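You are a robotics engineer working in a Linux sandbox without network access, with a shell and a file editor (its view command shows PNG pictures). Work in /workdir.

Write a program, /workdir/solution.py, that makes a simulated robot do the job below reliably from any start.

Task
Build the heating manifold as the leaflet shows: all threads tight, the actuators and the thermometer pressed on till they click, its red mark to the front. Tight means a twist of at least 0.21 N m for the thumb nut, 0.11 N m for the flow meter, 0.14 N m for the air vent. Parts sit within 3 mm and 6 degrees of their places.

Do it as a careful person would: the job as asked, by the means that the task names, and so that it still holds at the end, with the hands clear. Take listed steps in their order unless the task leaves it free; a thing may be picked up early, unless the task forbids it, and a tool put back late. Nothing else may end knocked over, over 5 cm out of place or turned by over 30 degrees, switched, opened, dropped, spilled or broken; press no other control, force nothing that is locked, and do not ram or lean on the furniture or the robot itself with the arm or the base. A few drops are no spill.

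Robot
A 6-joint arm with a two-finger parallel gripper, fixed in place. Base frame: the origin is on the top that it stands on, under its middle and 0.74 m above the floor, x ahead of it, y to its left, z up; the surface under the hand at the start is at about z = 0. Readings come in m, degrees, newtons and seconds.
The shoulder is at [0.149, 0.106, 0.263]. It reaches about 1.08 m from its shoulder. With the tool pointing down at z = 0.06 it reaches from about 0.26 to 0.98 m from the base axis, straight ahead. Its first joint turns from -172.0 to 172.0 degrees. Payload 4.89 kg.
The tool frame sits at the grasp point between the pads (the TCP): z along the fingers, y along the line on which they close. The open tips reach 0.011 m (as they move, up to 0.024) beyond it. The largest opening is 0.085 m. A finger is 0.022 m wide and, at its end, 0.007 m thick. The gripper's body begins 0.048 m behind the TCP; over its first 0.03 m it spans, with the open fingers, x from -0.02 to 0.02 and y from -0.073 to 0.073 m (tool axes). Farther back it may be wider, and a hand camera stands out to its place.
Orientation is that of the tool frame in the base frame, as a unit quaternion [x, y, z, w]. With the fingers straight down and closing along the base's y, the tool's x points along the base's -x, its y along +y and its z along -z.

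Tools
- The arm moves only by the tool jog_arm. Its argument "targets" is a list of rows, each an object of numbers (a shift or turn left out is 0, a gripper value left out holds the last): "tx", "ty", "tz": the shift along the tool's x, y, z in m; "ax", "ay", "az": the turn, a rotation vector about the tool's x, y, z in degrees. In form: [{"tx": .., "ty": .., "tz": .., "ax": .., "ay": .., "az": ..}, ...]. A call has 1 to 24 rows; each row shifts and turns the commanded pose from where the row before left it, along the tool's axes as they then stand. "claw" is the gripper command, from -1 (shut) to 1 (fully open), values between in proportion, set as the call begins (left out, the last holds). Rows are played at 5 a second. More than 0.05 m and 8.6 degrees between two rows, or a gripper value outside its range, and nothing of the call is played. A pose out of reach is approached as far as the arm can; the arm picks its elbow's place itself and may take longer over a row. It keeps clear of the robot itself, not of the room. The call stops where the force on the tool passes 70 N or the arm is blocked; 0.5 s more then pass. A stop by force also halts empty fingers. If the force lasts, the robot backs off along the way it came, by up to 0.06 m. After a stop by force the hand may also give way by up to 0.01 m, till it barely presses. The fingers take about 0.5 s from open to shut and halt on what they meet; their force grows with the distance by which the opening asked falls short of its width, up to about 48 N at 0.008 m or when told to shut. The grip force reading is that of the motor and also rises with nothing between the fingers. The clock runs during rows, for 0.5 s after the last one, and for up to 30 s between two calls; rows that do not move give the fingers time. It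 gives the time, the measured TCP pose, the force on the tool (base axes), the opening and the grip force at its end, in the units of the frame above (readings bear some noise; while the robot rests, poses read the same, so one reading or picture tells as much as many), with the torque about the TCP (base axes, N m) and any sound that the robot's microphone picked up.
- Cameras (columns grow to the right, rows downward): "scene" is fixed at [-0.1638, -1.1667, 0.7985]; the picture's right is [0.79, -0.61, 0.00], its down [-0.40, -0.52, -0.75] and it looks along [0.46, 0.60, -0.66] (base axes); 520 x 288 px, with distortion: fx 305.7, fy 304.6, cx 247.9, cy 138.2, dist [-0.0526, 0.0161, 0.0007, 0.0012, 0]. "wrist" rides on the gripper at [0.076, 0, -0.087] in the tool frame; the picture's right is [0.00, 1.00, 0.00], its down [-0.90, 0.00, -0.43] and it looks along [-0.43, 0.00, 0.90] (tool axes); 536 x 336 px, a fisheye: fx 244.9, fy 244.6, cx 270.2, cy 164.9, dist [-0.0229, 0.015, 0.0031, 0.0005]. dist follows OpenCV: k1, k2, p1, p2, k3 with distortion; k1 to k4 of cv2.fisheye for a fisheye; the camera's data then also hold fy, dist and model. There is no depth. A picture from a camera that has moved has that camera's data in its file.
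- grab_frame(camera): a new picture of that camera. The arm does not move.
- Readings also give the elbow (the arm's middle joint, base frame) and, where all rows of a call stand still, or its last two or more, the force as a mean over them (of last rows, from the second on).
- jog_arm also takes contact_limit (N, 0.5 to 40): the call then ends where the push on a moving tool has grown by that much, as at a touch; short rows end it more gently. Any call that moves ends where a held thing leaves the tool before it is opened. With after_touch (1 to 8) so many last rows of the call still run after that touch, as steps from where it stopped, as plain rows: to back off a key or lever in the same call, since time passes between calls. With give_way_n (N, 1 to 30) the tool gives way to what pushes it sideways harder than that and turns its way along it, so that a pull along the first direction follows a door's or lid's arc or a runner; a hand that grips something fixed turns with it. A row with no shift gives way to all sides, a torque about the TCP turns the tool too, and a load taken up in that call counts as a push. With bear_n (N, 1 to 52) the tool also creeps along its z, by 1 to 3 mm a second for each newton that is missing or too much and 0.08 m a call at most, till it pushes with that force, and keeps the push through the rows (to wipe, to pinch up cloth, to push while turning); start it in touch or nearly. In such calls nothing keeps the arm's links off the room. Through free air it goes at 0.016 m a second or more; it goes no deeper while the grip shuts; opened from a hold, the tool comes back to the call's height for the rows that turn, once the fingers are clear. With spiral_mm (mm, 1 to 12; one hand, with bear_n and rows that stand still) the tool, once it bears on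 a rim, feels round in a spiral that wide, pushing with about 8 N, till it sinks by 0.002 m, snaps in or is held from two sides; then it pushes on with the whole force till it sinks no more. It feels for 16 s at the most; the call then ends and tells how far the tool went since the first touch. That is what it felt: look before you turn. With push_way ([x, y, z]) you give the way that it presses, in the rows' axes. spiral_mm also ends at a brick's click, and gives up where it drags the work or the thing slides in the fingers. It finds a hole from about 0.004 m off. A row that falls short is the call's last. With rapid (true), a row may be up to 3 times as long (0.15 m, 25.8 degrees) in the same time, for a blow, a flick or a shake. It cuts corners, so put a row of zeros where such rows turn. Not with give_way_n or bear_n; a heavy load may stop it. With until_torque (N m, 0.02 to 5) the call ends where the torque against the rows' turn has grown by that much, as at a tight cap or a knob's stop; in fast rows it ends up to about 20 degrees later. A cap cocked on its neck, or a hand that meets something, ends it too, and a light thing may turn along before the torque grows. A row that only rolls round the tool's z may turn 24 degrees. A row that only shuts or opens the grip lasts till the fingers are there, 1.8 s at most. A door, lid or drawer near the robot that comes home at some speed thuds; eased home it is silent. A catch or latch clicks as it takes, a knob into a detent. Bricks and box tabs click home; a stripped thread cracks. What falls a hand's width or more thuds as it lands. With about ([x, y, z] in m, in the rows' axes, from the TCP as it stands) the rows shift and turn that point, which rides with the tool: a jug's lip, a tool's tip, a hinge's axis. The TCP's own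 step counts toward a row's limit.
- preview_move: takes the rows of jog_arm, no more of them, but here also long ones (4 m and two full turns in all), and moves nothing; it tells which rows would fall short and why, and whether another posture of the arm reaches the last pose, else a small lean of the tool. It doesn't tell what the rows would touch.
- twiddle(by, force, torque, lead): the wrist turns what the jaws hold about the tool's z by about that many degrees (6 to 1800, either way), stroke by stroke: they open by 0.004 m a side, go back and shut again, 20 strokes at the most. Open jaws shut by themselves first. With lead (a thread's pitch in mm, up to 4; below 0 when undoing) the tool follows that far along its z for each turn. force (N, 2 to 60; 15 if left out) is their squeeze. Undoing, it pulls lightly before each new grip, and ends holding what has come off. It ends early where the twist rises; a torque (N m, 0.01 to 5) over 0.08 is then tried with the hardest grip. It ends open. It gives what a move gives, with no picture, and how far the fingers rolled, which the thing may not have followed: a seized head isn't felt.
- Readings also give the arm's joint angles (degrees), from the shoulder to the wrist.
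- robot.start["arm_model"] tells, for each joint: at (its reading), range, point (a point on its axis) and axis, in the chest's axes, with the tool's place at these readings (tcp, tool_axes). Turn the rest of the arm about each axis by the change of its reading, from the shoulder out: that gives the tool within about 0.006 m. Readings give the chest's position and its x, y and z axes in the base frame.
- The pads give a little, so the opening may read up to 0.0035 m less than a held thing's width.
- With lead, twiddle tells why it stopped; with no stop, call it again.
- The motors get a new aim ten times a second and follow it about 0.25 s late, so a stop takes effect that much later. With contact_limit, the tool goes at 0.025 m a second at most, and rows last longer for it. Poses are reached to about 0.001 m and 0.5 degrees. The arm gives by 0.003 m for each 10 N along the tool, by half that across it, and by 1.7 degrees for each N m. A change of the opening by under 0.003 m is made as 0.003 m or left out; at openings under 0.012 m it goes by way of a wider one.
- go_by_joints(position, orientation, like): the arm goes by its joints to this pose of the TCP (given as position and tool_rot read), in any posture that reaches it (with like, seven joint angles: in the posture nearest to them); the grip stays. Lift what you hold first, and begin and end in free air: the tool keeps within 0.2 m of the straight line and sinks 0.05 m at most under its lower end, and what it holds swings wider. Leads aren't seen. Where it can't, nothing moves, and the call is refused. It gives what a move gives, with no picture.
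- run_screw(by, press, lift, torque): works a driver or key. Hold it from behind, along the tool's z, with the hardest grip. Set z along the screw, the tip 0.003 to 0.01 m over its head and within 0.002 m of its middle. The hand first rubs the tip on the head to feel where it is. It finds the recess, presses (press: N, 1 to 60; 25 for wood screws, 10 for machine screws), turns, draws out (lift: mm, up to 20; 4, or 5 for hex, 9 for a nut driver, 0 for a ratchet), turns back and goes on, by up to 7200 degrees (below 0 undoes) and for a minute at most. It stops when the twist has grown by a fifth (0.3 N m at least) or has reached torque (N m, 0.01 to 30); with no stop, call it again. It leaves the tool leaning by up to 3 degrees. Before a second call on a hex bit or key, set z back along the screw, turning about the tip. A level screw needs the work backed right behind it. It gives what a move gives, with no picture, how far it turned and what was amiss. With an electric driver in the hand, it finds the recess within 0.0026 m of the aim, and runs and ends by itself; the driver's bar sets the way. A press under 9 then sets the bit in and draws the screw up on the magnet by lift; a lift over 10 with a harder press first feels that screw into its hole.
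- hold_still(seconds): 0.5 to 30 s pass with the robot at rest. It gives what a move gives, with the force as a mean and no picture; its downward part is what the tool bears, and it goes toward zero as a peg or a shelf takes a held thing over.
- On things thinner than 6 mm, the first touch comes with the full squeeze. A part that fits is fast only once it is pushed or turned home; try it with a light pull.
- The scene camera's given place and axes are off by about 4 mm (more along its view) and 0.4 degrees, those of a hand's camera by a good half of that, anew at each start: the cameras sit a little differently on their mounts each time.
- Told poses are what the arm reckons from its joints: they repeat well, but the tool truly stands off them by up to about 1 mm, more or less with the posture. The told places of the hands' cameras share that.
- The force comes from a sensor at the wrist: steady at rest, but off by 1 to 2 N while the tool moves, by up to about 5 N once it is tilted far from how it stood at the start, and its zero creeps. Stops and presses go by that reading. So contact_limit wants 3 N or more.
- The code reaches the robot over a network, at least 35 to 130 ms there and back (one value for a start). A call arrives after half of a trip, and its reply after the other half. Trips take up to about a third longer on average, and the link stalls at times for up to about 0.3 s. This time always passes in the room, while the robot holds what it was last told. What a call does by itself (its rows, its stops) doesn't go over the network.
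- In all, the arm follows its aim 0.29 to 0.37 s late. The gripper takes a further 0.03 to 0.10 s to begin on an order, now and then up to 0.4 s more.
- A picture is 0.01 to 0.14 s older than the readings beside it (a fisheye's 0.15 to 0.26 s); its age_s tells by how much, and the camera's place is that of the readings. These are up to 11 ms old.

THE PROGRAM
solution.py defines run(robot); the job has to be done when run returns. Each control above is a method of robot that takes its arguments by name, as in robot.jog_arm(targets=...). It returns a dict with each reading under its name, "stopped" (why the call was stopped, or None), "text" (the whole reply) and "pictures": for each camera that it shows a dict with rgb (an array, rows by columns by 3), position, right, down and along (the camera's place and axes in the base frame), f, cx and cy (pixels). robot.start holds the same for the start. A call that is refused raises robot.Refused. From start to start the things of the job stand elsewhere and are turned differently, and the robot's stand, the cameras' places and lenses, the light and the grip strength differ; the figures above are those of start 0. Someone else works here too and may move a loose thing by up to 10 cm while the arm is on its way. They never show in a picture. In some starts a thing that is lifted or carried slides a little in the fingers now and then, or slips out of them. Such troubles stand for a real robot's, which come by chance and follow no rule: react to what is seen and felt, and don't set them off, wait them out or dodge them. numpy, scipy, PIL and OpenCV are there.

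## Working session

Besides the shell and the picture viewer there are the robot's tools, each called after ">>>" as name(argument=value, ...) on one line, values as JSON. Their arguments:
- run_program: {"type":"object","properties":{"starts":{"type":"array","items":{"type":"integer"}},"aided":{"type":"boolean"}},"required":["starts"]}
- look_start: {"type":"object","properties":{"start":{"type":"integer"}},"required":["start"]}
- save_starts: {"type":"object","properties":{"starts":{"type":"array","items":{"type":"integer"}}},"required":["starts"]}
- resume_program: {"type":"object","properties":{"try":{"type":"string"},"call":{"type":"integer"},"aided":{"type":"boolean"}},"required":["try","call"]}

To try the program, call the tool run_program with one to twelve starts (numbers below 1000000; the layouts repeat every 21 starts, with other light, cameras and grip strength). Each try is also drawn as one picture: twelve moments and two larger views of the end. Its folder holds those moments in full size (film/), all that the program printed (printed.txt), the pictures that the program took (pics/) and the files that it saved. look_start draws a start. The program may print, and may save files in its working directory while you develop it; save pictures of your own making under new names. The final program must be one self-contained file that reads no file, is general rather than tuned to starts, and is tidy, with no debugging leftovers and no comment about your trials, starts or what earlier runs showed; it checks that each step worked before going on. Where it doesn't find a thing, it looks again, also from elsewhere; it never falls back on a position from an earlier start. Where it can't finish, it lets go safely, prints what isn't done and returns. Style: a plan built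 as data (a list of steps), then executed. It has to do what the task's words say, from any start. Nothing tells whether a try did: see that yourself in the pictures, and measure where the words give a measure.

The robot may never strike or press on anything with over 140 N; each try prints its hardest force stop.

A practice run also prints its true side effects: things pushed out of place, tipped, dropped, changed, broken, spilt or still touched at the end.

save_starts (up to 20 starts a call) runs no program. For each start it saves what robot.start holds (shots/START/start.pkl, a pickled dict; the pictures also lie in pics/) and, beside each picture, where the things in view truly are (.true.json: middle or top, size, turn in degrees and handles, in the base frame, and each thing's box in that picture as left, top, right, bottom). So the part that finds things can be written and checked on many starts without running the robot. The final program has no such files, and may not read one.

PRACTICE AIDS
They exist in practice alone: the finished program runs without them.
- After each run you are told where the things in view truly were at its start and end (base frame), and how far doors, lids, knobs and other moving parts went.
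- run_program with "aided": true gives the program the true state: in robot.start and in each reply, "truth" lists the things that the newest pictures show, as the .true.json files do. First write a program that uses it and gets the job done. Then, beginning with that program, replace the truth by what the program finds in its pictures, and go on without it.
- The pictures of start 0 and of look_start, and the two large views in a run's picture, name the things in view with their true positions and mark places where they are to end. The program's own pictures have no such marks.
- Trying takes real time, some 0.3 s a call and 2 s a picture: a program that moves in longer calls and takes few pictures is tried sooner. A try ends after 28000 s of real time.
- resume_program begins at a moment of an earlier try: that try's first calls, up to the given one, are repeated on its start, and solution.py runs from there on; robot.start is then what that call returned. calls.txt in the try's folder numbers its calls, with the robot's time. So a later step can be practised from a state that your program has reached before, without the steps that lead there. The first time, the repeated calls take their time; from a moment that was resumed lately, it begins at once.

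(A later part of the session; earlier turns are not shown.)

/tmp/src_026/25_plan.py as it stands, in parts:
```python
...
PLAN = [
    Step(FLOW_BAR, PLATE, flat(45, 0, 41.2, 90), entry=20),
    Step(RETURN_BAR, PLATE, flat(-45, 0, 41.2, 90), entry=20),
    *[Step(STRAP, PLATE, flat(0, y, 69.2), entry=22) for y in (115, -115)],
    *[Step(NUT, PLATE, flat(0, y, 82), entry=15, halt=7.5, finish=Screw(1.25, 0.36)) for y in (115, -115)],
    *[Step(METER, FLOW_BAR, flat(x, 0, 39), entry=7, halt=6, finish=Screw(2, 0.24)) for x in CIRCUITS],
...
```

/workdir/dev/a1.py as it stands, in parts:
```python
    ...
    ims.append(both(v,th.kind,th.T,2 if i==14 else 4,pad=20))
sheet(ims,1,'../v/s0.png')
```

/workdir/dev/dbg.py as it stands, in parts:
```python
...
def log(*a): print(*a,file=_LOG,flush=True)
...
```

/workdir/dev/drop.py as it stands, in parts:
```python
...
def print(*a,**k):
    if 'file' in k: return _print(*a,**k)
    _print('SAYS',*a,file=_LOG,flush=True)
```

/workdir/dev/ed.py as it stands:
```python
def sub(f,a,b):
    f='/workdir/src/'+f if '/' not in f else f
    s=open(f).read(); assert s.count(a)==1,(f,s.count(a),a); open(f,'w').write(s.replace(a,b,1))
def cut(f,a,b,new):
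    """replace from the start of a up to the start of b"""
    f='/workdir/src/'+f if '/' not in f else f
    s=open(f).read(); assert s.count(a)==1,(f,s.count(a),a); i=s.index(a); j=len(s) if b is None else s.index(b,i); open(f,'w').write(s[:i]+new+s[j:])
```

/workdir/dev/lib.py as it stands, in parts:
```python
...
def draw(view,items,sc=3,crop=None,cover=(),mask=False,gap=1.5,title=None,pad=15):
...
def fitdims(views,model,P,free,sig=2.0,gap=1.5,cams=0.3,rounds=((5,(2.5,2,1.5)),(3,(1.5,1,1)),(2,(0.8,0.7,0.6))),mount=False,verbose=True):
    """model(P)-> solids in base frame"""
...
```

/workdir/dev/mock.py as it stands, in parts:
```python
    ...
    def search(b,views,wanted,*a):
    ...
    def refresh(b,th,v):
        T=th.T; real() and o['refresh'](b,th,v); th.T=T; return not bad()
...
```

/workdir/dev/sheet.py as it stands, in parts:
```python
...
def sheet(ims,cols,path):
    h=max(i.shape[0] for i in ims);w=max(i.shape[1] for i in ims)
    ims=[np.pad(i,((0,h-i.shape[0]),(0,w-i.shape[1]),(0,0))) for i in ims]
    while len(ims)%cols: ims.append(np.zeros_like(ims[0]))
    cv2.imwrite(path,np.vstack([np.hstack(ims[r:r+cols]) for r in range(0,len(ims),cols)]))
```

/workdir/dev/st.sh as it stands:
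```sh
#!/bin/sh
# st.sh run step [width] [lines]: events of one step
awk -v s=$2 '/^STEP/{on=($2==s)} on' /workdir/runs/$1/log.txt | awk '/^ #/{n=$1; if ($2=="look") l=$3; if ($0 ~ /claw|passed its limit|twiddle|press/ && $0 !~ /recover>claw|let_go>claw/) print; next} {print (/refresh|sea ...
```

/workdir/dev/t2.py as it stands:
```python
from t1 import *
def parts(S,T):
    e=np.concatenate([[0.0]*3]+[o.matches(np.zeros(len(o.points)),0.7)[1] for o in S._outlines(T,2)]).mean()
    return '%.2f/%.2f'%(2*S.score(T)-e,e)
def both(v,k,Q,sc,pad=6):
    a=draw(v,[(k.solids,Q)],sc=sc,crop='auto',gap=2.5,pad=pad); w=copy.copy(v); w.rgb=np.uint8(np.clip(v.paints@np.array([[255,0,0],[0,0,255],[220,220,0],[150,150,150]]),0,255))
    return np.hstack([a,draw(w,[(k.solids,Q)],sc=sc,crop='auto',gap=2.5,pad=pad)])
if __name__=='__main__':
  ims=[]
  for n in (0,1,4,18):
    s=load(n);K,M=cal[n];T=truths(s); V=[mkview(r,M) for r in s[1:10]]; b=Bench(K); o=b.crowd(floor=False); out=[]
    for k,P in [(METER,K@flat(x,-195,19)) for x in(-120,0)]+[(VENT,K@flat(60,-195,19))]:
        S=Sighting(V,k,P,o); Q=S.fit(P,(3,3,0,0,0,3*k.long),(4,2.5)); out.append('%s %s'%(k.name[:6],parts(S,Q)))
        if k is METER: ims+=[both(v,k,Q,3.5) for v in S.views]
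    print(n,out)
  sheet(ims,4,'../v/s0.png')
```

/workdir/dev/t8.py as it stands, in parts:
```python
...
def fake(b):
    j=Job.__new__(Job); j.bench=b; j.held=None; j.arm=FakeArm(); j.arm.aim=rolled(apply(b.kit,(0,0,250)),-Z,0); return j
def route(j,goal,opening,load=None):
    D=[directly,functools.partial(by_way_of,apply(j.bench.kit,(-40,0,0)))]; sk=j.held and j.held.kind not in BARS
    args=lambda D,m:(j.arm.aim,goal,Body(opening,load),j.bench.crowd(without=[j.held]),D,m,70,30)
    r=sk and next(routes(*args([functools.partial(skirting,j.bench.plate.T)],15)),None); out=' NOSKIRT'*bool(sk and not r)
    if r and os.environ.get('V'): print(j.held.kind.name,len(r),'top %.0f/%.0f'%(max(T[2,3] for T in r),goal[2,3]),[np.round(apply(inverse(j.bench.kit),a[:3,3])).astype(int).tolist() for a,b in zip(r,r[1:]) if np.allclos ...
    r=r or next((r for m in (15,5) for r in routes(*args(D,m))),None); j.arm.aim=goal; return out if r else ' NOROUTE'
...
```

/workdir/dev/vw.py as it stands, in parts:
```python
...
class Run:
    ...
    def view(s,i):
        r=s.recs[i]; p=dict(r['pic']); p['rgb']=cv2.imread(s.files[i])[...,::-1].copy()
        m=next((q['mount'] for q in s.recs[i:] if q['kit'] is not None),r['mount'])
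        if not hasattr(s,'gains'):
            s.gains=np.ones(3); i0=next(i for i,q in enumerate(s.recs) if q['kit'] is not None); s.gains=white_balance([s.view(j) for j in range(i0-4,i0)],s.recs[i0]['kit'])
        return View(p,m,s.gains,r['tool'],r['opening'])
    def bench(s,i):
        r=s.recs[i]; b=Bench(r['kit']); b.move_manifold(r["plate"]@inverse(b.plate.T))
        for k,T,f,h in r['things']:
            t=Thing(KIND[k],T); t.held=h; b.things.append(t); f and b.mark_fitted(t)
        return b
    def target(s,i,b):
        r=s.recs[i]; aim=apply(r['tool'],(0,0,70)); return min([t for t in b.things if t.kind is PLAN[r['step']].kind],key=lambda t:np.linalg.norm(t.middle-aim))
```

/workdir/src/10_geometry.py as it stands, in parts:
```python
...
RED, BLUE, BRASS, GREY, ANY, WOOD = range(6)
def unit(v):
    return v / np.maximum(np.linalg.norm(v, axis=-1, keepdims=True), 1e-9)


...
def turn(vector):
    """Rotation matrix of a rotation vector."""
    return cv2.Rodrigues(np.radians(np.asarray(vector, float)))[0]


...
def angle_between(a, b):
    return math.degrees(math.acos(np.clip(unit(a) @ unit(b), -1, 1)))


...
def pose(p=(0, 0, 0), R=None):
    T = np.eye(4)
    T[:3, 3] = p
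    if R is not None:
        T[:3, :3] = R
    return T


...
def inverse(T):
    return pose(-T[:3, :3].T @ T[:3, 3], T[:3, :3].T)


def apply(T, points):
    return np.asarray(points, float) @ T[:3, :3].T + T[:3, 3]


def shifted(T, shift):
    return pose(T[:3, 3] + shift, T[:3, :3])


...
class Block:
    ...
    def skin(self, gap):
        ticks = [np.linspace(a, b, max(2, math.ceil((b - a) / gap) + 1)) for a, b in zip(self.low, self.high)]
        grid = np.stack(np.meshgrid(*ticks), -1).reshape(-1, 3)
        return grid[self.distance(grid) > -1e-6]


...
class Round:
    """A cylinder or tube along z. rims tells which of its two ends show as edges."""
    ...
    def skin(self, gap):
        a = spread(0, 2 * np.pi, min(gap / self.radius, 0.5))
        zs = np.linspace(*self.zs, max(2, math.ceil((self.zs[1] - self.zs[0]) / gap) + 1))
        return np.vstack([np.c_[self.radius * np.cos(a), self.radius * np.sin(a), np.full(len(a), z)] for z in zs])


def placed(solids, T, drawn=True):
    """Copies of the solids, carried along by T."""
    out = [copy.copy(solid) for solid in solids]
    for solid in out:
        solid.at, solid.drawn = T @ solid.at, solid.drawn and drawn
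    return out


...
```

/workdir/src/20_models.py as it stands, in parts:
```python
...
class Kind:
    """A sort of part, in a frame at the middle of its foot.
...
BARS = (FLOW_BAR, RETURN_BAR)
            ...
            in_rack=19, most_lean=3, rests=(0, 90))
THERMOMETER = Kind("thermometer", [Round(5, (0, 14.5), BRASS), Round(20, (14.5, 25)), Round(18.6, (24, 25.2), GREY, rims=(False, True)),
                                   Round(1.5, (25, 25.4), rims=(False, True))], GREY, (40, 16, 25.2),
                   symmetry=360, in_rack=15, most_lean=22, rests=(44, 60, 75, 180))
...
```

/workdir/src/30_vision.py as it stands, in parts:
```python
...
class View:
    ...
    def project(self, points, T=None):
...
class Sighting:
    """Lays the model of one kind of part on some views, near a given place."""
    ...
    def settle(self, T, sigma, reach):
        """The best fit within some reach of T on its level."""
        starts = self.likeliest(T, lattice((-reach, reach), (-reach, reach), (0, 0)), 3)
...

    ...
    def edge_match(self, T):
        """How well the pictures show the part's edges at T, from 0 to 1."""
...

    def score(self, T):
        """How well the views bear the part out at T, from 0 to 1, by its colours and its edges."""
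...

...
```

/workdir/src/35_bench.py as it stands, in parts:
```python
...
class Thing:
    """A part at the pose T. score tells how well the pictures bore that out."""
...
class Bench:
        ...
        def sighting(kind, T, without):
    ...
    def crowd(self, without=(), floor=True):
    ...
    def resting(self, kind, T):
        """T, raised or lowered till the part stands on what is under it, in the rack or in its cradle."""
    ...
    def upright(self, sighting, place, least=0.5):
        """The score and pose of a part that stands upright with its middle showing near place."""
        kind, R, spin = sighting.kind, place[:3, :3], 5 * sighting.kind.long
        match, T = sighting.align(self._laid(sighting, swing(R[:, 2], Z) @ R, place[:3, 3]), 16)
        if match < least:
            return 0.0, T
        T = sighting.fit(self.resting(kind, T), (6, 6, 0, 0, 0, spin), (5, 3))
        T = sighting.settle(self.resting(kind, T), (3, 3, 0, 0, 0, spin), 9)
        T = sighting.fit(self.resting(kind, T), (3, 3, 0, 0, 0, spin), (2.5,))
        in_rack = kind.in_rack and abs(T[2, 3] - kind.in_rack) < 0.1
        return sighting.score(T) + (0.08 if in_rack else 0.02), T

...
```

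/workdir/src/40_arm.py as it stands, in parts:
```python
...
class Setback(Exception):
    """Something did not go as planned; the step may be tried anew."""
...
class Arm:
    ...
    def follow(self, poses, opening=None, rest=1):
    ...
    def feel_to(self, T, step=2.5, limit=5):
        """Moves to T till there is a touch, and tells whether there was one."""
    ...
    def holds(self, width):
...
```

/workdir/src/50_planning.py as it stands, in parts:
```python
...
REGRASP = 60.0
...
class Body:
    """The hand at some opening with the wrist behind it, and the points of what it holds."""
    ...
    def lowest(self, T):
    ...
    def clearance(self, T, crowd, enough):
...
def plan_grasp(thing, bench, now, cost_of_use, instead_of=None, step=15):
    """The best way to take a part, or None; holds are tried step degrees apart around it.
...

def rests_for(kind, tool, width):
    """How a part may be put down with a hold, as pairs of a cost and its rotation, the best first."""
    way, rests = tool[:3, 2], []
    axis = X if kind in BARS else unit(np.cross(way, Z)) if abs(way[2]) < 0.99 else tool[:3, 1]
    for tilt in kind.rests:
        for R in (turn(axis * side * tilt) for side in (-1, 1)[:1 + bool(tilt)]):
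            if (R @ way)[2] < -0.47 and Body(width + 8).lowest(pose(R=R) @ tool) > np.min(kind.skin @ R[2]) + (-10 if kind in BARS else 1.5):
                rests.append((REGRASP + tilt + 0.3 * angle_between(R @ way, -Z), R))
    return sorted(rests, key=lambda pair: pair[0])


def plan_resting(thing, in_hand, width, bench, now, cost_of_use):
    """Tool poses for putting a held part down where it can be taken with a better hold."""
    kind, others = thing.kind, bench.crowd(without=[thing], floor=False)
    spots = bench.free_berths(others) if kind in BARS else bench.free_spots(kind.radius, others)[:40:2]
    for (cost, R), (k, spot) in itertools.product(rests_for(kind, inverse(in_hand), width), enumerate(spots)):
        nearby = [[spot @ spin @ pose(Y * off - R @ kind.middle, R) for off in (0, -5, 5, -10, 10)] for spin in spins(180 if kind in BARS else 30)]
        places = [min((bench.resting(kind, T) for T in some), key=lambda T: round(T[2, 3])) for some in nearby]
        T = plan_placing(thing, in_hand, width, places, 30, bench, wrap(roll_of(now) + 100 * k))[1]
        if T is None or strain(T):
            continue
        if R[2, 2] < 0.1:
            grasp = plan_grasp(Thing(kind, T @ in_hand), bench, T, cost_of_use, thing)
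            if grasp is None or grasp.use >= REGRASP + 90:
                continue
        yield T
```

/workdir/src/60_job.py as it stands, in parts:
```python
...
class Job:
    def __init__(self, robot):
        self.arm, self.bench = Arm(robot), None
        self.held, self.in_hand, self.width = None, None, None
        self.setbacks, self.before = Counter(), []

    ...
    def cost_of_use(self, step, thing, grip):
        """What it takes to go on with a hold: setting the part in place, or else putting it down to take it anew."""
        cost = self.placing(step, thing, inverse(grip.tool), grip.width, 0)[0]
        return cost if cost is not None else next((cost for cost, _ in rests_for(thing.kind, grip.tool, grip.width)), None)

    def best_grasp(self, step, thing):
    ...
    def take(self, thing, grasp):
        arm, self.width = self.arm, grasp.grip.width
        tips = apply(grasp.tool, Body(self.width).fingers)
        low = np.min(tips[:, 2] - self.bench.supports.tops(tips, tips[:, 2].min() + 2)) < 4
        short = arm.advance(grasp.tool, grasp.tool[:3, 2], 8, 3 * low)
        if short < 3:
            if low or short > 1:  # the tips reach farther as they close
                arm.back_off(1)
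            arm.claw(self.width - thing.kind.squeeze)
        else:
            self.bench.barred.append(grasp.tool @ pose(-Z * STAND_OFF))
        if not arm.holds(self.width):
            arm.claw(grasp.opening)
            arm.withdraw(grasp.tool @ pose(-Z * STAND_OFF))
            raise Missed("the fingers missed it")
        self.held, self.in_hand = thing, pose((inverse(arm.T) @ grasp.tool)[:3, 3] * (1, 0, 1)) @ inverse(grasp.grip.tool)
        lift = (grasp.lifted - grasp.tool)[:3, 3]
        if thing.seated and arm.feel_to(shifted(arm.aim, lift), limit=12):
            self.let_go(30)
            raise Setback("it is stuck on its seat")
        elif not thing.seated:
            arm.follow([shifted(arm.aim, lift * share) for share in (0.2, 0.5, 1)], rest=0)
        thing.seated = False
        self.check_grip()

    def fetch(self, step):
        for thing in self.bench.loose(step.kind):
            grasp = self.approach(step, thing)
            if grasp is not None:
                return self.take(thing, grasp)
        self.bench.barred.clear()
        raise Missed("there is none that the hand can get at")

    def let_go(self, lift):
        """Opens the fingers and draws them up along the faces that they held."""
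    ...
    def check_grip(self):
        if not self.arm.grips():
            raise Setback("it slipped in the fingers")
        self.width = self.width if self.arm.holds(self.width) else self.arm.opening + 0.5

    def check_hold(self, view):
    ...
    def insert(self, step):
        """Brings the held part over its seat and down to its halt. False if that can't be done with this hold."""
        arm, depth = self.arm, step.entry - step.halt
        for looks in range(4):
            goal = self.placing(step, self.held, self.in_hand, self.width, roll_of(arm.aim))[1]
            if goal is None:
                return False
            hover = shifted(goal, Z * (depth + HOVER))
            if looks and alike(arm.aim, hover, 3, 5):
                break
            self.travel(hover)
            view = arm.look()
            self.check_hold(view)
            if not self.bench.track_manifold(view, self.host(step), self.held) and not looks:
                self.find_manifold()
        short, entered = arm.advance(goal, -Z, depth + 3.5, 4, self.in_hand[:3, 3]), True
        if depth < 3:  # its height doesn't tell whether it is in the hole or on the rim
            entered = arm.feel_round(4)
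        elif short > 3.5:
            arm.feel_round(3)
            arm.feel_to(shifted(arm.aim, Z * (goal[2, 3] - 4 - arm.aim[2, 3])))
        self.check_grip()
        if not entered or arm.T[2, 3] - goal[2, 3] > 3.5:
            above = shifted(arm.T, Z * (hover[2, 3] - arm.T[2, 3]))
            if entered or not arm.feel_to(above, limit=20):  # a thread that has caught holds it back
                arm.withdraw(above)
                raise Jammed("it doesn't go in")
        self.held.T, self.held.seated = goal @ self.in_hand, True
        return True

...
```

```bash
cd /workdir/dev && export OMP_NUM_THREADS=1 OPENBLAS_NUM_THREADS=1 && cat > e.py <<'E'
from vw import *
from t8 import fake
for name,i,st in (('028_start54',38,5),('028_start56',105,8),('028_start57',25,1)):
    R=Run(name); b=R.bench(i); th=R.target(i,b); j=fake(b); j.arm.aim=R.recs[i]['tool']; step=PLAN[st]
    b.refresh(th,[R.view(k) for k in (i-2,i-1,i)])
    g=j.best_grasp(step,th); H=inverse(g.grip.tool); j.held=th
    print(name,th.kind.name,th.tilt,'lean',g.grip.lean,g.grip.cost,g.use,'width',g.grip.width)
    rs=rests_for(th.kind,g.grip.tool,g.grip.width); print([(round(c),round(angle_between(Rr[:,2],Z)),round(angle_between(Rr@g.grip.tool[:3,2],-Z))) for c,Rr in rs])
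    for dz in (0,1,2,3):
        H2=pose(Z*dz)@H
        print(dz,[(round(c),round(angle_between(Rr[:,2],Z))) for c,Rr in rests_for(th.kind,inverse(H2),g.grip.width)])
    use=functools.partial(j.cost_of_use,step,th); t0=time.time()
    T=next(plan_resting(th,H,g.grip.width,b,g.lifted,use),None); print('rest',T is not None,time.time()-t0)
E
python e.py
```

```text
028_start54 thumb nut 180.0 lean 135 141.0 163.5 width 29.5
[(164, 90, 45), (254, 180, 45), (254, 180, 45)]
0 [(164, 90), (254, 180), (254, 180)]
1 [(164, 90), (254, 180), (254, 180)]
2 [(164, 90), (254, 180), (254, 180)]
3 [(164, 90), (254, 180), (254, 180)]
rest True 1.0123894214630127
028_start56 flow meter 92.93293549420487 lean 75 90 154.5 width 21.4
[(154, 90, 15)]
0 [(154, 90)]
1 [(154, 90)]
2 [(154, 90)]
3 [(154, 90)]
rest True 0.6430819034576416
028_start57 return bar 61.952898413943664 lean 90 121 111.5 width 69.0
[(112, 35, 55), (192, 122, 32)]
0 [(112, 35), (192, 122)]
1 [(112, 35), (192, 122)]
2 [(112, 35), (192, 122)]
3 [(112, 35), (192, 122)]
rest True 0.042762041091918945
```

```bash
cd /workdir/dev && export OMP_NUM_THREADS=1 OPENBLAS_NUM_THREADS=1 && cat > e.py <<'E'
from vw import *
from t8 import fake,route
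for name,i,st,ih,at in (('028_start54',38,5,(0,0,14.2),(8.5,291.3,58.1)),('028_start56',105,8,(26.3,0,24.6),(144.1,-25.4,59.6)),('028_start57',25,1,(-24.7,-16.5,13.2),(-41.9,55.5,86.5))):
    R=Run(name); b=R.bench(i); th=R.target(i,b); j=fake(b); j.arm.aim=R.recs[i]['tool']; step=PLAN[st]
    b.refresh(th,[R.view(k) for k in (i-2,i-1,i)])
    g=j.best_grasp(step,th); H=inverse(g.grip.tool); j.held=th
    print(name,th.kind.name,np.round(H[:3,3],1),ih, np.round(apply(inverse(b.kit),g.lifted[:3,3]),1),at)
    H=pose(ih,H[:3,:3]); start=pose(apply(b.kit,at),g.lifted[:3,:3])
    use=functools.partial(j.cost_of_use,step,th); t0=time.time()
    print([(round(c),round(angle_between(Rr[:,2],Z))) for c,Rr in rests_for(th.kind,inverse(H),g.grip.width)])
    for T in itertools.islice(plan_resting(th,H,g.grip.width,b,start,use),4):
        j.arm.aim=start
        load=apply(H,th.kind.skin[::3]); body=Body(g.grip.width,load); crowd=b.crowd(without=[th])
        print('  rest',np.round(apply(inverse(b.kit),T[:3,3])),route(j,shifted(T,Z*20),g.grip.width,load),'%.1f'%(time.time()-t0), [round(body.clearance(shifted(start,Z*h),crowd,30),1) for h in range(0,120,10)],[round(body.clearance(shifted(T,Z*h),crowd,30),1) for h in range(20,120,10)])
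E
python e.py
```

```text
028_start54 thumb nut [-1.9  0.  16.5] (0, 0, 14.2) [  9.5 293.5  58.3] (8.5, 291.3, 58.1)
[(254, 180), (254, 180)]
028_start56 flow meter [26.6  0.  25.7] (26.3, 0, 24.6) [144.9 -25.4  60.4] (144.1, -25.4, 59.6)
[]
028_start57 return bar [-25.  -16.5  13. ] (-24.7, -16.5, 13.2) [-40.6  54.7  90. ] (-41.9, 55.5, 86.5)
[(112, 35), (192, 122)]
  rest [ 32. 260.  65.]  NOROUTE 0.5 [np.float64(-3.9), np.float64(-6.1), np.float64(-6.1), np.float64(-3.1), np.float64(3.3), np.float64(5.4), np.float64(14.4), np.float64(20.5), np.float64(25.1), 30, 30, 30] [np.float64(14.7), np.float64(17.3), np.float64(24.1), 30, 30, 30, 30, 30, 30, 30]
  rest [ 32. 340.  65.]  NOROUTE 1.1 [np.float64(-3.9), np.float64(-6.1), np.float64(-6.1), np.float64(-3.1), np.float64(3.3), np.float64(5.4), np.float64(14.4), np.float64(20.5), np.float64(25.1), 30, 30, 30] [np.float64(14.7), np.float64(17.3), np.float64(24.1), 30, 30, 30, 30, 30, 30, 30]
  rest [ 32. 320.  70.]  NOROUTE 2.0 [np.float64(-3.9), np.float64(-6.1), np.float64(-6.1), np.float64(-3.1), np.float64(3.3), np.float64(5.4), np.float64(14.4), np.float64(20.5), np.float64(25.1), 30, 30, 30] [np.float64(16.8), np.float64(24.8), 30, 30, 30, 30, 30, 30, 30, 30]
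```

```bash
cd /workdir && dev/st.sh 028_start53 13 170 70; echo; dev/st.sh 028_start59 13 170 70
```

```text
STEP 13 thermometer cpu 78
 v108 r 0.84 [120,-195,28] no truth
 #634 t1583 take>claw [119.9,-194.8,53.8] r156 l0 F [0,0,0] w39.9/48 
 took lean 0 cost 0 in hand [0.3,0,38.8]
DROPPED thermometer 6 25 [126,-173,184]
 #639 t1589 insert>travel>claw [126.5,-172.7,183.5] r156 l0 F [0,0,0] w31.2/0 
!! dropped
 newcomer [[128,-202,27]]
 v111 search 3 missing [] thermo 0.75 [125,-200,28] t0
 v112 r 0.71 [128,-195,28] no truth
 #662 t1620 take>claw [127.5,-194,54.1] r-144 l0 F [-1,1,0] w39.3/48 
 took lean 0 cost 0 in hand [0.5,0,39.1]
 hold [-1.4,-1.6,40.2] lean 0.1 no truth
 host True [44.3,1.39,41.2] 90.13 true-est [1,-0.4,-0.1] tilt 0/0
 hold [-1.3,-1.9,40.3] lean 0.2 no truth
 host True [44.53,1.3,41.2] 90.19 true-est [0.8,-0.3,-0.1] tilt 0/0
 #672 t1644 insert>feel_round>press [41.9,74.6,116.5] r-153 l0 F [-2,0,7] w33.6/23 the tool went since the first touch: [-0.0001,0.0005,-0.0072] ; stopped in row 5: it sa
 #673 t1646 press>press [42.1,73.6,114.3] r-153 l1 F [-2,2,14] w33.6/23 
 #675 t1649 press>let_go>withdraw [41.8,74.4,152.8] r-153 l1 F [0,0,0] w42.3/0 
 #676 t1650 press>let_go>withdraw>steer [42.3,73.9,158.7] r-153 l1 F [0,0,0] w42.3/0 
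 #678 t1652 press>reach_down>travel [44.3,76.5,165.9] r-153 l0 F [0,1,0] w0.0/36 
 #679 t1653 press>reach_down>advance>feel_to [44.2,76.5,150.7] r-153 l0 F [0,0,0] w0.0/36 
 #680 t1655 press>reach_down>advance>feel_to [44.6,76.4,137.2] r-153 l0 F [0,1,1] w0.0/36 stopped in row 8: touch
 #681 t1657 press>press [44.7,76.6,136.6] r-152 l1 F [-3,8,26] w0.0/35 
 #682 t1659 press>press [44.8,76.6,136.4] r-152 l1 F [-4,12,40] w0.0/36 
 #683 t1660 press>press [45.6,75.8,135.9] r-152 l1 F [-4,14,50] w0.0/36 
 #684 t1662 press>withdraw [43.2,76.1,152.7] r-154 l1 F [0,0,0] w0.0/36 
 #685 t1663 press>withdraw>steer [44.6,76.3,172.3] r-153 l0 F [0,0,0] w0.0/36 
!! it doesn't click
 newcomer [[-14,56,16]]
 bare
 v117 search 3 missing ['thermometer'] 
 bare
 v119 search 3 missing [] thermo 0.64 [32,59,108] t56
 v120 r 0.53 [32,59,108] no truth
 v122 r 0.62 [22,83,91] no truth
 v123 r 0.64 [17,78,89] no truth
 v124 r 0.59 [13,70,81] no truth
!! there is none that the hand can get at
 v125 r 0.53 [13,70,81] no truth
 v127 r 0.58 [9,79,30] no truth
!! there is none that the hand can get at
 v132 search 5 missing [] valve 0.87 [-102,-390,37] t0 | adapte 0.81 [0,-326,18] t0 | adapte 0.80 [112,-334,18] t0 | valve 0.79 [0,-400,37] t0 | valve 0.78 [90,-400,37] t
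 v133 r 0.54 [90,50,29] no truth
 v135 r 0.50 [90,50,29] no truth
 newcomer [[-15,53,16]]
 v138 search 3 missing ['thermometer'] 
 bare
 v140 search 3 missing ['thermometer'] 
 bare
!! it isn't where it was
 v145 search 5 missing [] thermo 0.78 [90,50,29] t42
 v146 r 0.56 [82,44,36] no truth
 v147 r 0.51 [81,46,36] no truth
 #794 t1863 take>claw [88,45.6,61.5] r-43 l15 F [0,0,0] w15.9/0 
 #795 t1864 take>claw [88,45.6,61.5] r-43 l15 F [0,0,0] w39.9/0 
!! the fingers missed it
 v148 r 0.54 [81,46,36] no truth
 v150 r 0.53 [81,46,36] no truth
 newcomer [[2,45,16]]
 v153 search 3 missing [] thermo 0.64 [187,46,13] t0
!! it isn't where it was
FAILED 13 the thermometer could not be fitted

STEP 13 thermometer cpu 158
 v190 r 0.84 [120,-194,28] no truth
 #785 t1576 take>claw [120.8,-194.4,52.2] r153 l0 F [0,1,0] w39.9/34 
 took lean 0 cost 0 in hand [-0.4,0,37.3]
DROPPED thermometer 8 25 [125,-147,182]
 #790 t1582 insert>travel>claw [124.5,-147.5,182.3] r153 l0 F [1,0,-1] w31.5/0 
!! dropped
 newcomer [[125,-106,12]]
 v193 search 3 missing [] thermo 0.65 [116,-96,26] t16
 v194 r 0.56 [123,-111,24] no truth
 v195 r 0.58 [121,-112,25] no truth
 v196 r 0.60 [127,-108,25] no truth
 #817 t1630 take>claw [118.8,-107.3,53.3] r-35 l17 F [0,1,-1] w30.9/0 
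 #818 t1631 take>claw [118.7,-107.3,53.3] r-35 l17 F [0,1,-1] w54.8/0 
!! the fingers missed it
 v197 r 0.62 [126,-109,26] no truth
 v198 r 0.61 [126,-109,25] no truth
 v199 r 0.55 [126,-109,25] no truth
 v201 r 0.62 [121,-98,22] no truth
 v202 r 0.64 [128,-106,25] no truth
 v203 r 0.61 [127,-107,25] no truth
 #849 t1692 take>claw [121.1,-91.9,49.5] r152 l23 F [0,1,-1] w31.5/0 
 #850 t1694 take>claw [121.1,-91.8,49.4] r152 l23 F [0,1,-1] w54.4/0 
!! the fingers missed it
 v208 search 5 missing ['clamp strap'] valve 0.79 [-90,-400,37] t0 | thumb 0.75 [35,-348,20] t0 | adapte 0.75 [90,-327,18] t0 | adapte 0.72 [-26,-320,18] t0 | adapte 0.70
 v214 search 11 missing ['clamp strap'] valve 0.79 [-90,-400,37] t0 | thumb 0.75 [35,-348,20] t0 | adapte 0.75 [90,-327,18] t0 | adapte 0.72 [-26,-320,18] t0 | adapte 0.7
 v215 r 0.60 [117,-107,24] no truth
 v216 r 0.62 [118,-107,25] no truth
 v217 r 0.60 [127,-106,25] no truth
 v218 r 0.60 [128,-107,25] no truth
 #903 t1800 take>claw [114.2,-113.1,49.1] r105 l30 F [2,2,2] w30.9/0 
 #904 t1802 take>claw [114.2,-113.1,49.1] r105 l30 F [2,2,2] w54.0/0 
!! the fingers missed it
 v219 r 0.63 [125,-109,25] no truth
 v220 r 0.57 [125,-99,23] no truth
 v221 r 0.57 [124,-100,21] no truth
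 v222 r 0.57 [124,-99,21] no truth
 #921 t1833 take>claw [121.9,-112.6,47.7] r-129 l23 F [1,1,0] w31.3/0 
 #922 t1834 take>claw [121.9,-112.6,47.7] r-129 l23 F [1,1,0] w54.0/0 
!! the fingers missed it
 v227 search 5 missing ['clamp strap'] valve 0.79 [-89,-400,37] t0 | thumb 0.72 [35,-348,20] t0 | adapte 0.71 [91,-326,18] t0 | adapte 0.70 [-26,-320,18] t0 | valve 0.69 
 v233 search 11 missing ['clamp strap'] valve 0.79 [-89,-400,37] t0 | thumb 0.72 [35,-348,20] t0 | adapte 0.71 [91,-326,18] t0 | valve 0.72 [-12,-417,37] t0 | adapte 0.70
 v234 r 0.57 [116,-92,24] no truth
 v235 r 0.54 [116,-92,24] no truth
 v237 r 0.62 [118,-101,15] no truth
 v238 r 0.64 [119,-97,25] no truth
 v239 r 0.51 [119,-97,25] no truth
 v241 r 0.62 [119,-96,25] no truth
 v242 r 0.50 [120,-94,23] no truth
 #990 t1964 take>claw [124,-107.4,49.5] r160 l23 F [1,1,-1] w31.3/0 
 #991 t1966 take>claw [124,-107.3,49.5] r160 l23 F [1,1,-1] w54.0/0 
!! the fingers missed it
 v243 r 0.55 [120,-94,23] no truth
 v245 r 0.67 [120,-95,12] no truth
 v246 r 0.61 [127,-102,21] no truth
 v247 r 0.57 [121,-88,26] no truth
 v248 r 0.58 [121,-89,24] no truth
 #1017 t2003 take>claw [127.6,-96,47.8] r-148 l22 F [0,1,-1] w31.3/0 
 #1018 t2004 take>claw [127.6,-96.1,47.7] r-148 l22 F [1,1,-1] w54.4/0 
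!! the fingers missed it
FAILED 13 the thermometer could not be fitted
SAYS cpu 308
```

```bash
cd /workdir && dev/st.sh 028_start56 30 170 40; dev/st.sh 028_start56 3 170 18; echo; dev/st.sh 028_start59 2 170 30; dev/st.sh 028_start59 3 170 12
```

```text
STEP 30 flip
 v24 r 0.81 [-43,436,12] true-est [0.7,0.3,0.8] tilt 6/5
 v25 r 0.82 [-43,436,13] true-est [-0.2,0,-0.4] tilt 7/5
 v26 r 0.82 [-43,436,13] true-est [-0.2,0,-0.4] tilt 7/5
 #112 t183 take>claw [-24.9,370,37.4] r-1 l55 F [-1,1,3] w23.9/41 
 took lean 120 cost 167.0 in hand [25.5,0,66.7]
STEP 3 clamp strap cpu 24
 v27 r 0.81 [205,509,6] true-est [-0.6,0.4,0.7] tilt 180/180
 v28 r 0.00 [205,509,6] true-est [-0.6,0.4,0.7] tilt 180/180
 v30 r 0.00 [205,509,6] true-est [-0.6,0.4,0.7] tilt 180/180
 newcomer []
 v33 search 3 missing [] clamp 0.79 [205,509,6] t180
!! it isn't where it was
 v34 r 0.00 [205,509,6] true-est [-0.5,0.5,0.7] tilt 180/180
 v36 r 0.00 [205,509,6] true-est [-0.5,0.5,0.7] tilt 180/180
 newcomer []
 v39 search 3 missing [] clamp 0.79 [205,509,6] t180
!! it isn't where it was
 v40 r 0.00 [205,509,6] true-est [-0.4,0.7,0.7] tilt 180/180
 v42 r 0.00 [205,509,6] true-est [-0.4,0.7,0.7] tilt 180/180
 newcomer []
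 v45 search 3 missing [] clamp 0.79 [205,509,6] t180
!! it isn't where it was
 v46 r 0.00 [205,509,6] true-est [-0.5,0.5,0.7] tilt 180/180

STEP 2 clamp strap cpu 38
 v20 r 0.87 [-83,405,18] true-est [-0.7,0.7,0.7] tilt 0/0
 #88 t157 take>claw [-67.6,405.4,39.8] r-47 l20 F [0,0,0] w23.9/35 
 took lean 20 cost 26.0 in hand [5.4,0,31.6]
DROPPED clamp strap 10 18 [-4,226,123]
 #93 t164 insert>travel>claw [-4.4,226.2,122.8] r-56 l20 F [0,0,-1] w15.1/0 
!! dropped
 newcomer []
 v23 search 3 missing ['clamp strap'] clamp 0.78 [137,452,16] t8
 bare
 v24 r 0.81 [139,452,14] true-est [-0.4,0.8,-1] tilt 7/5
 v25 r 0.78 [139,452,12] true-est [-0.5,0.6,0.6] tilt 5/5
 v26 r 0.82 [139,452,13] true-est [-0.5,0.8,-0.4] tilt 6/5
 #122 t204 take>claw [141.2,452.8,37.2] r-56 l5 F [0,0,0] w23.9/37 
 took lean 0 cost 18.0 in hand [0,0,30.3]
 hold [-0.9,-0.1,30.6] lean 0.6 true-est [-0.4,1,0.3] tilt 0/1
 host True [-0.14,-0.16,0] 0.20 no truth
 confirm 0.66 true-est [-0.1,1.3,0.5] tilt 0/0 
STEP 3 clamp strap cpu 42
 v34 search 5 missing ['clamp strap'] 
 v40 search 11 missing ['clamp strap'] 
!! it is nowhere to be seen
 v45 search 5 missing ['clamp strap'] 
 v51 search 11 missing ['clamp strap'] 
!! it is nowhere to be seen
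 v56 search 5 missing ['clamp strap'] flow m 0.85 [-119,-196,49] t0 | valve 0.80 [-90,-401,37] t0 | thumb 0.77 [159,-378,20] t0 | thumb 0.77 [35,-348,20] t0 | flow m 0.76
 v62 search 11 missing ['clamp strap'] flow m 0.85 [-119,-196,49] t0 | valve 0.80 [-90,-401,37] t0 | thumb 0.77 [159,-378,20] t0 | thumb 0.77 [35,-348,20] t0 | flow m 0.7
 v67 search 5 missing ['clamp strap'] 
 v73 search 11 missing ['clamp strap'] 
!! it is nowhere to be seen
```

```bash
cd /workdir/dev && export OMP_NUM_THREADS=1 OPENBLAS_NUM_THREADS=1 && cat > e.py <<'E'
from vw import *
ims=[]
def crop(R,i,p,half=45,sc=4):
    v=R.view(i); b=R.bench(i); u=v.project(apply(b.kit,p)).astype(int); im=np.pad(v.rgb[...,::-1],((half,half),(half,half),(0,0)))
    im=cv2.resize(im[u[1]:u[1]+2*half,u[0]:u[0]+2*half],None,fx=sc,fy=sc,interpolation=cv2.INTER_CUBIC); cv2.putText(im,str(i),(3,14),0,0.5,(0,255,255),1); return im
R=Run('028_start53')
for i in (110,111,112): ims.append(crop(R,i,(126,-197,28)))
for i in (113,114,116,118,119): ims.append(crop(R,i,(45,75,110),60,3))
R=Run('028_start59')
for i in (192,194,195,196): ims.append(crop(R,i,(124,-106,22)))
sheet(ims,4,'../v/s0.png')
E
python e.py
```

```text
(no output)
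```

View /workdir/v/s0.png

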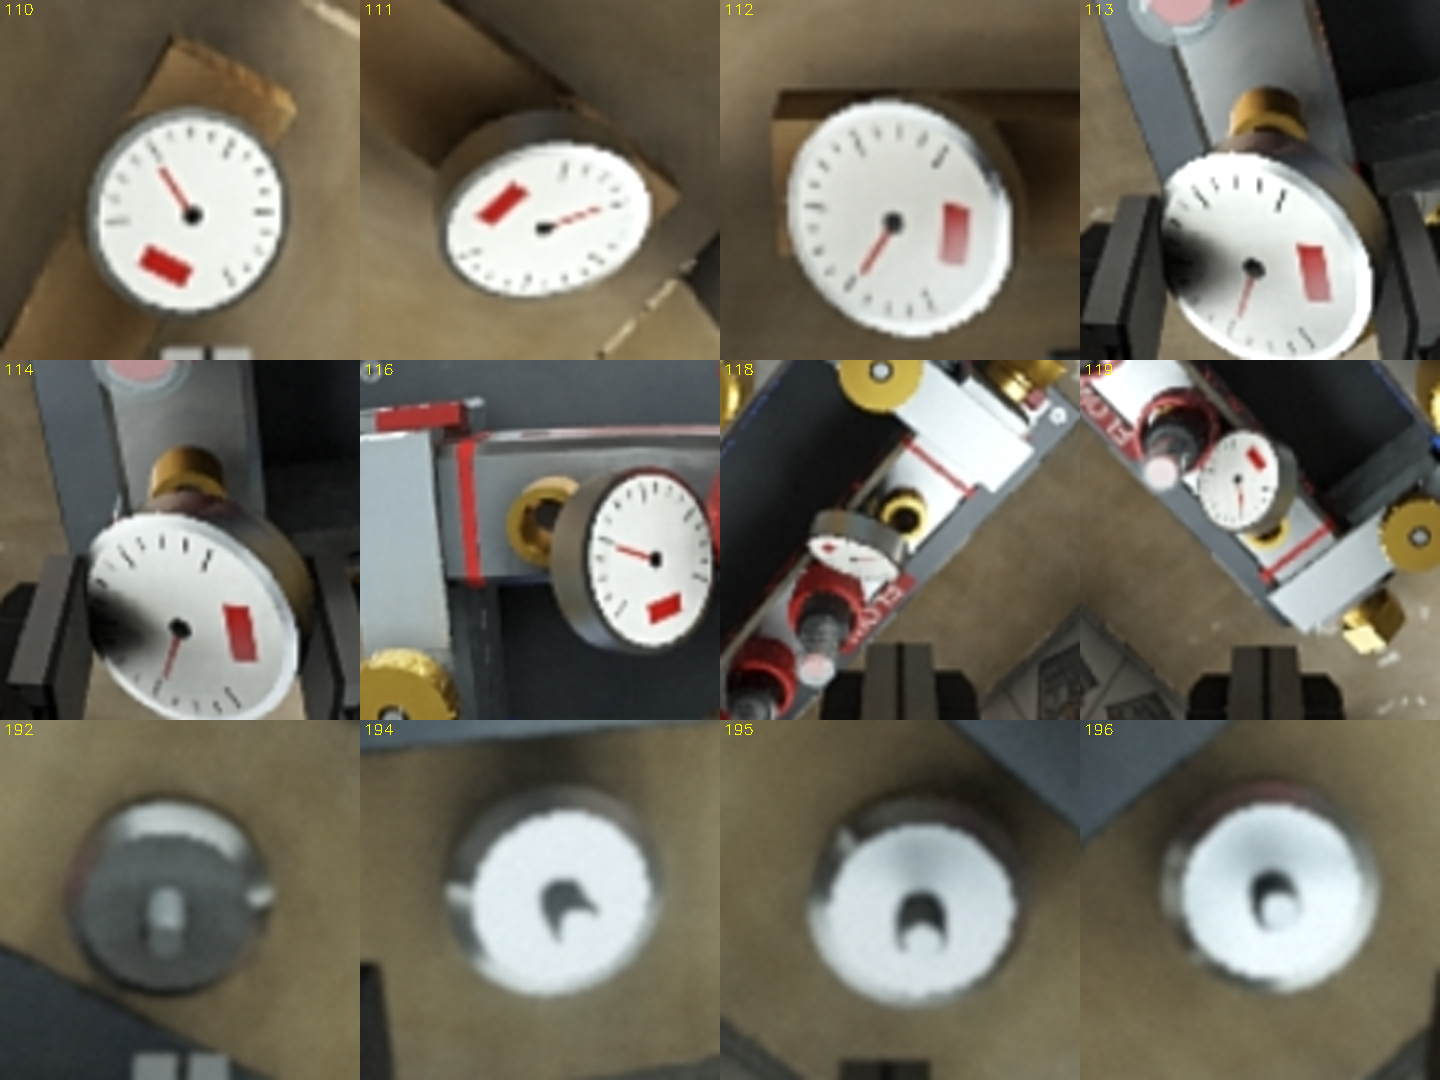

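```bash
cd /workdir/dev && export OMP_NUM_THREADS=1 OPENBLAS_NUM_THREADS=1 && cat > e.py <<'E'
from vw import *
R=Run('028_start59'); b=R.bench(194); ids=(192,193,194,195,196,200,201,202,215,217)
V=[R.view(i) for i in ids]
def model(P):
    T=b.kit@pose((P['x'],P['y'],12+25.2),turn(Y*180))
    return placed([Round(P['rs'],(P['z0'],P['z1']),GREY),Round(P['rb'],(P['z1'],P['z1']+.1),GREY,rims=(True,False)),Round(P['R'],(P['z2'],P['z3']),GREY,rims=(False,False))],T)
S=Sighting(V[2:5],THERMOMETER,b.kit@pose((124,-106,37),turn(Y*180)),b.crowd(floor=False,without=b.things),most=3)
T=max((S.settle(b.kit@pose((x,y,37.2),turn(Y*180)),(3,3,0,0,0,0),9) for x in (115,125,135) for y in (-95,-105,-115)),key=S.edge_match); p=apply(inverse(b.kit),T[:3,3]); print(p,S.score(T),S.edge_match(T))
P=dict(x=p[0],y=p[1],rs=4.2,z0=0,z1=14.5,rb=17,R=20,z2=17,z3=23)
P=fitdims(V,model,P,['x','y','rs','z0','z1','rb','R'],sig=2)
P=fitdims(V,model,P,['x','y','rs','z0','z1','rb','R'],sig=2)
sheet([cv2.resize(draw(v,[(model(P),np.eye(4))],sc=6,crop='auto',pad=6),(400,400)) for v in V[:8]],4,'../v/s0.png')
E
python e.py
```

```text
[ 122.36293255 -103.56553034   37.2       ] 0.2984095383605383 0.42440920163488616
{'x': 122.03, 'y': -103.53, 'rs': 3.6, 'z0': -1.9, 'z1': 11.59, 'rb': 16.17, 'R': 20.02}
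{'x': 121.97, 'y': -103.57, 'rs': 3.6, 'z0': -2.08, 'z1': 11.5, 'rb': 16.17, 'R': 20.0}
```

View /workdir/v/s0.png

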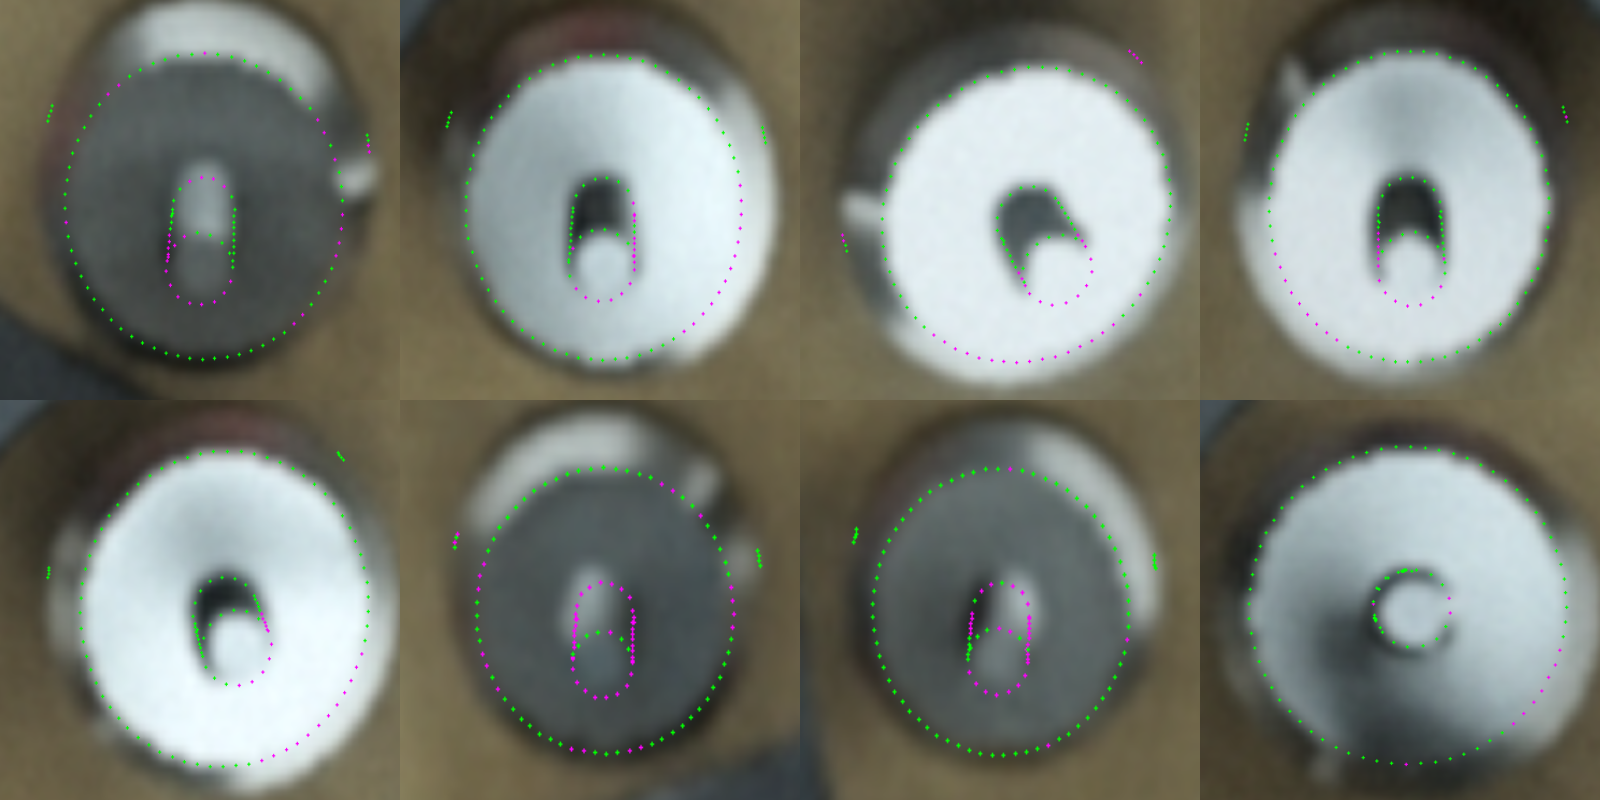

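```bash
cd /workdir/dev && export OMP_NUM_THREADS=1 OPENBLAS_NUM_THREADS=1 && rm -rf /tmp/src_028 && cp -r ../src /tmp/src_028 && cat ed.py && cat > e.py <<'E'
from ed import *
sub('20_models','''THERMOMETER = Kind("thermometer", [Round(5, (0, 14.5), BRASS), Round(20, (14.5, 25)), Round(18.6, (24, 25.2), GREY, rims=(False, True)),
                                   Round(1.5, (25, 25.4), rims=(False, True))], GREY, (40, 16, 25.2),''',
'''THERMOMETER = Kind("thermometer", [Round(3.6, (0, 12), GREY), Round(16.2, (12, 14.5), GREY, rims=(True, False)), Round(20, (14.5, 25)),
                                   Round(18.6, (24, 25.2), GREY, rims=(False, True)), Round(1.5, (25, 25.4), rims=(False, True))], GREY, (40, 16, 25.2),''')
sub('35_bench','''        kind, R, spin = sighting.kind, place[:3, :3], 5 * sighting.kind.long
''','''        kind, R, spin = sighting.kind, place[:3, :3] @ turn(Y * 180 * (place[2, 2] < 0)), 5 * sighting.kind.long
''')
cut('50_planning','def rests_for(','def plan_resting(','''def rests_for(kind, tool, width, most_fall=0):
    """How a part may be put down with a hold, the best first: the cost, its rotation and how far above the ground it is let go."""
    way, rests = tool[:3, 2], []
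    axis = X if kind in BARS else unit(np.cross(way, Z)) if abs(way[2]) < 0.99 else tool[:3, 1]
    for tilt in kind.rests:
        for R in (turn(axis * side * tilt) for side in (-1, 1)[:1 + bool(tilt)]):
            fall = max(0, np.min(kind.skin @ R[2]) + (-10 if kind in BARS else 1.6) - Body(width + 8).lowest(pose(R=R) @ tool))
            if (R @ way)[2] < -0.47 and fall <= most_fall:
                rests.append((REGRASP + tilt + 0.3 * angle_between(R @ way, -Z) + 5 * fall, R, fall))
    return sorted(rests, key=lambda rest: rest[0])


''')
sub('50_planning','for (cost, R), (k, spot) in itertools.product(rests_for(kind, inverse(in_hand), width), enumerate(spots)):','for (_, R, fall), (k, spot) in itertools.product(rests_for(kind, inverse(in_hand), width, 6), enumerate(spots)):')
sub('50_planning','places = [min((bench.resting(kind, T) for T in some), key=lambda T: round(T[2, 3])) for some in nearby]','places = [shifted(min((bench.resting(kind, T) for T in some), key=lambda T: round(T[2, 3])), Z * fall) for some in nearby]')
sub('50_planning','plan_grasp(Thing(kind, T @ in_hand), bench','plan_grasp(Thing(kind, shifted(T @ in_hand, -Z * fall)), bench')
sub('60_job','next((cost for cost, _ in rests_for(thing.kind, grip.tool, grip.width)), None)','next((rest[0] for rest in rests_for(thing.kind, grip.tool, grip.width)), None)')
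sub('60_job','''        self.held, self.in_hand, self.width = None, None, None
''','''        self.held, self.in_hand, self.width, self.askew = None, None, None, False
''')
sub('60_job','''        arm, self.width = self.arm, grasp.grip.width
''','''        arm, self.width, self.askew = self.arm, grasp.grip.width, False
''')
cut('60_job','        lift = (grasp.lifted - grasp.tool)[:3, 3]','    def fetch(','''        self.lift_out((grasp.lifted - grasp.tool)[:3, 3])

    def lift_out(self, lift):
        """Lifts the held part by a shift, and feels its way farther up till it is clear of what it lay on."""
        arm, thing, crowd = self.arm, self.held, self.bench.crowd(without=[self.held])
        if not thing.seated:
            arm.follow([shifted(arm.aim, lift * share) for share in (0.2, 0.5, 1)], rest=0)
        elif arm.feel_to(shifted(arm.aim, lift), limit=12):
            self.let_go(30)
            raise Setback("it is stuck on its seat")
        thing.seated = False
        for _ in range(4):
            if crowd.clearance(apply(arm.aim @ self.in_hand, thing.kind.skin), 2) >= 2 or arm.feel_to(shifted(arm.aim, Z * 15), 5, 20):
                break
        self.check_grip()

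''')
sub('60_job','''        self.width = self.width if self.arm.holds(self.width) else self.arm.opening + 0.5
''','''        if not self.arm.holds(self.width):
            self.width, self.askew = self.arm.opening + 0.5, True
''')
sub('60_job','''            if goal is None:
                return False
            hover''','''            if goal is None or self.askew:
                return False
            hover''')
sub('60_job','if not entered or arm.T[2, 3] - goal[2, 3] > 3.5:','if not entered or self.askew or arm.T[2, 3] - goal[2, 3] > 3.5:')
E
python e.py; cat > e.py <<'E'
import re,glob
for f in sorted(glob.glob('/workdir/runs/02[3-8]*/log.txt')):
    w0=None
    for l in open(f):
        if l.startswith('STEP'): st=l.split()[1]
        m=re.search(r' w([\d.]+)/(\d+)',l)
        if not m: continue
        w,g=float(m[1]),int(m[2])
        if 'take>claw' in l: w0=w if g>8 else None
        elif w0 and re.search(r't\d+ (insert|put_down>travel)',l) and g>8 and abs(w-w0)>1.5: print(f.split('/')[-2],st,w0,l[:110].strip()); w0=None
E
python e.py
```

```text
def sub(f,a,b):
    f='/workdir/src/'+f if '/' not in f else f
    s=open(f).read(); assert s.count(a)==1,(f,s.count(a),a); open(f,'w').write(s.replace(a,b,1))
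def cut(f,a,b,new):
    """replace from the start of a up to the start of b"""
    f='/workdir/src/'+f if '/' not in f else f
    s=open(f).read(); assert s.count(a)==1,(f,s.count(a),a); i=s.index(a); j=len(s) if b is None else s.index(b,i); open(f,'w').write(s[:i]+new+s[j:])
026_start42 5 28.8 #241 t512 insert>advance>feel_to [-0.1, -115.1, 120.5] r-64 l0 F [-0.0, -1.0, 1.0] w27.2/45 stopped in row 7:
026_start45 7 21.2 #379 t875 insert>travel>claw [45.1, -25.0, 167.8] r-58 l0 F [0.0, 0.0, 0.0] w14.0/18
026_start51 4 29.1 #242 t402 insert>feel_round>press [0.3, 117.4, 118.8] r-53 l1 F [-0.0, -1.0, 5.0] w27.2/42 the tool went sinc
028_start53 13 39.3 #672 t1644 insert>feel_round>press [41.9, 74.6, 116.5] r-153 l0 F [-2.0, 0.0, 7.0] w33.6/23 the tool went sinTraceback (most recent call last):
  File "/workdir/dev/e.py", line 2, in <module>
    sub('20_models','''THERMOMETER = Kind("thermometer", [Round(5, (0, 14.5), BRASS), Round(20, (14.5, 25)), Round(18.6, (24, 25.2), GREY, rims=(False, True)),
    ~~~^^^^^^^^^^^^^^^^^^^^^^^^^^^^^^^^^^^^^^^^^^^^^^^^^^^^^^^^^^^^^^^^^^^^^^^^^^^^^^^^^^^^^^^^^^^^^^^^^^^^^^^^^^^^^^^^^^^^^^^^^^^^^^^^^^^^^^^^^^^^^^^^^^^^^^^^
                                       Round(1.5, (25, 25.4), rims=(False, True))], GREY, (40, 16, 25.2),''',
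                                       ^^^^^^^^^^^^^^^^^^^^^^^^^^^^^^^^^^^^^^^^^^^^^^^^^^^^^^^^^^^^^^^^^^^^^^
    '''THERMOMETER = Kind("thermometer", [Round(3.6, (0, 12), GREY), Round(16.2, (12, 14.5), GREY, rims=(True, False)), Round(20, (14.5, 25)),
    ^^^^^^^^^^^^^^^^^^^^^^^^^^^^^^^^^^^^^^^^^^^^^^^^^^^^^^^^^^^^^^^^^^^^^^^^^^^^^^^^^^^^^^^^^^^^^^^^^^^^^^^^^^^^^^^^^^^^^^^^^^^^^^^^^^^^^^^^^^
                                       Round(18.6, (24, 25.2), GREY, rims=(False, True)), Round(1.5, (25, 25.4), rims=(False, True))], GREY, (40, 16, 25.2),''')
                                       ^^^^^^^^^^^^^^^^^^^^^^^^^^^^^^^^^^^^^^^^^^^^^^^^^^^^^^^^^^^^^^^^^^^^^^^^^^^^^^^^^^^^^^^^^^^^^^^^^^^^^^^^^^^^^^^^^^^^^^^^^
  File "/workdir/dev/ed.py", line 3, in sub
    s=open(f).read(); assert s.count(a)==1,(f,s.count(a),a); open(f,'w').write(s.replace(a,b,1))
      ~~~~^^^
FileNotFoundError: [Errno 2] No such file or directory: '/workdir/src/20_models'
```

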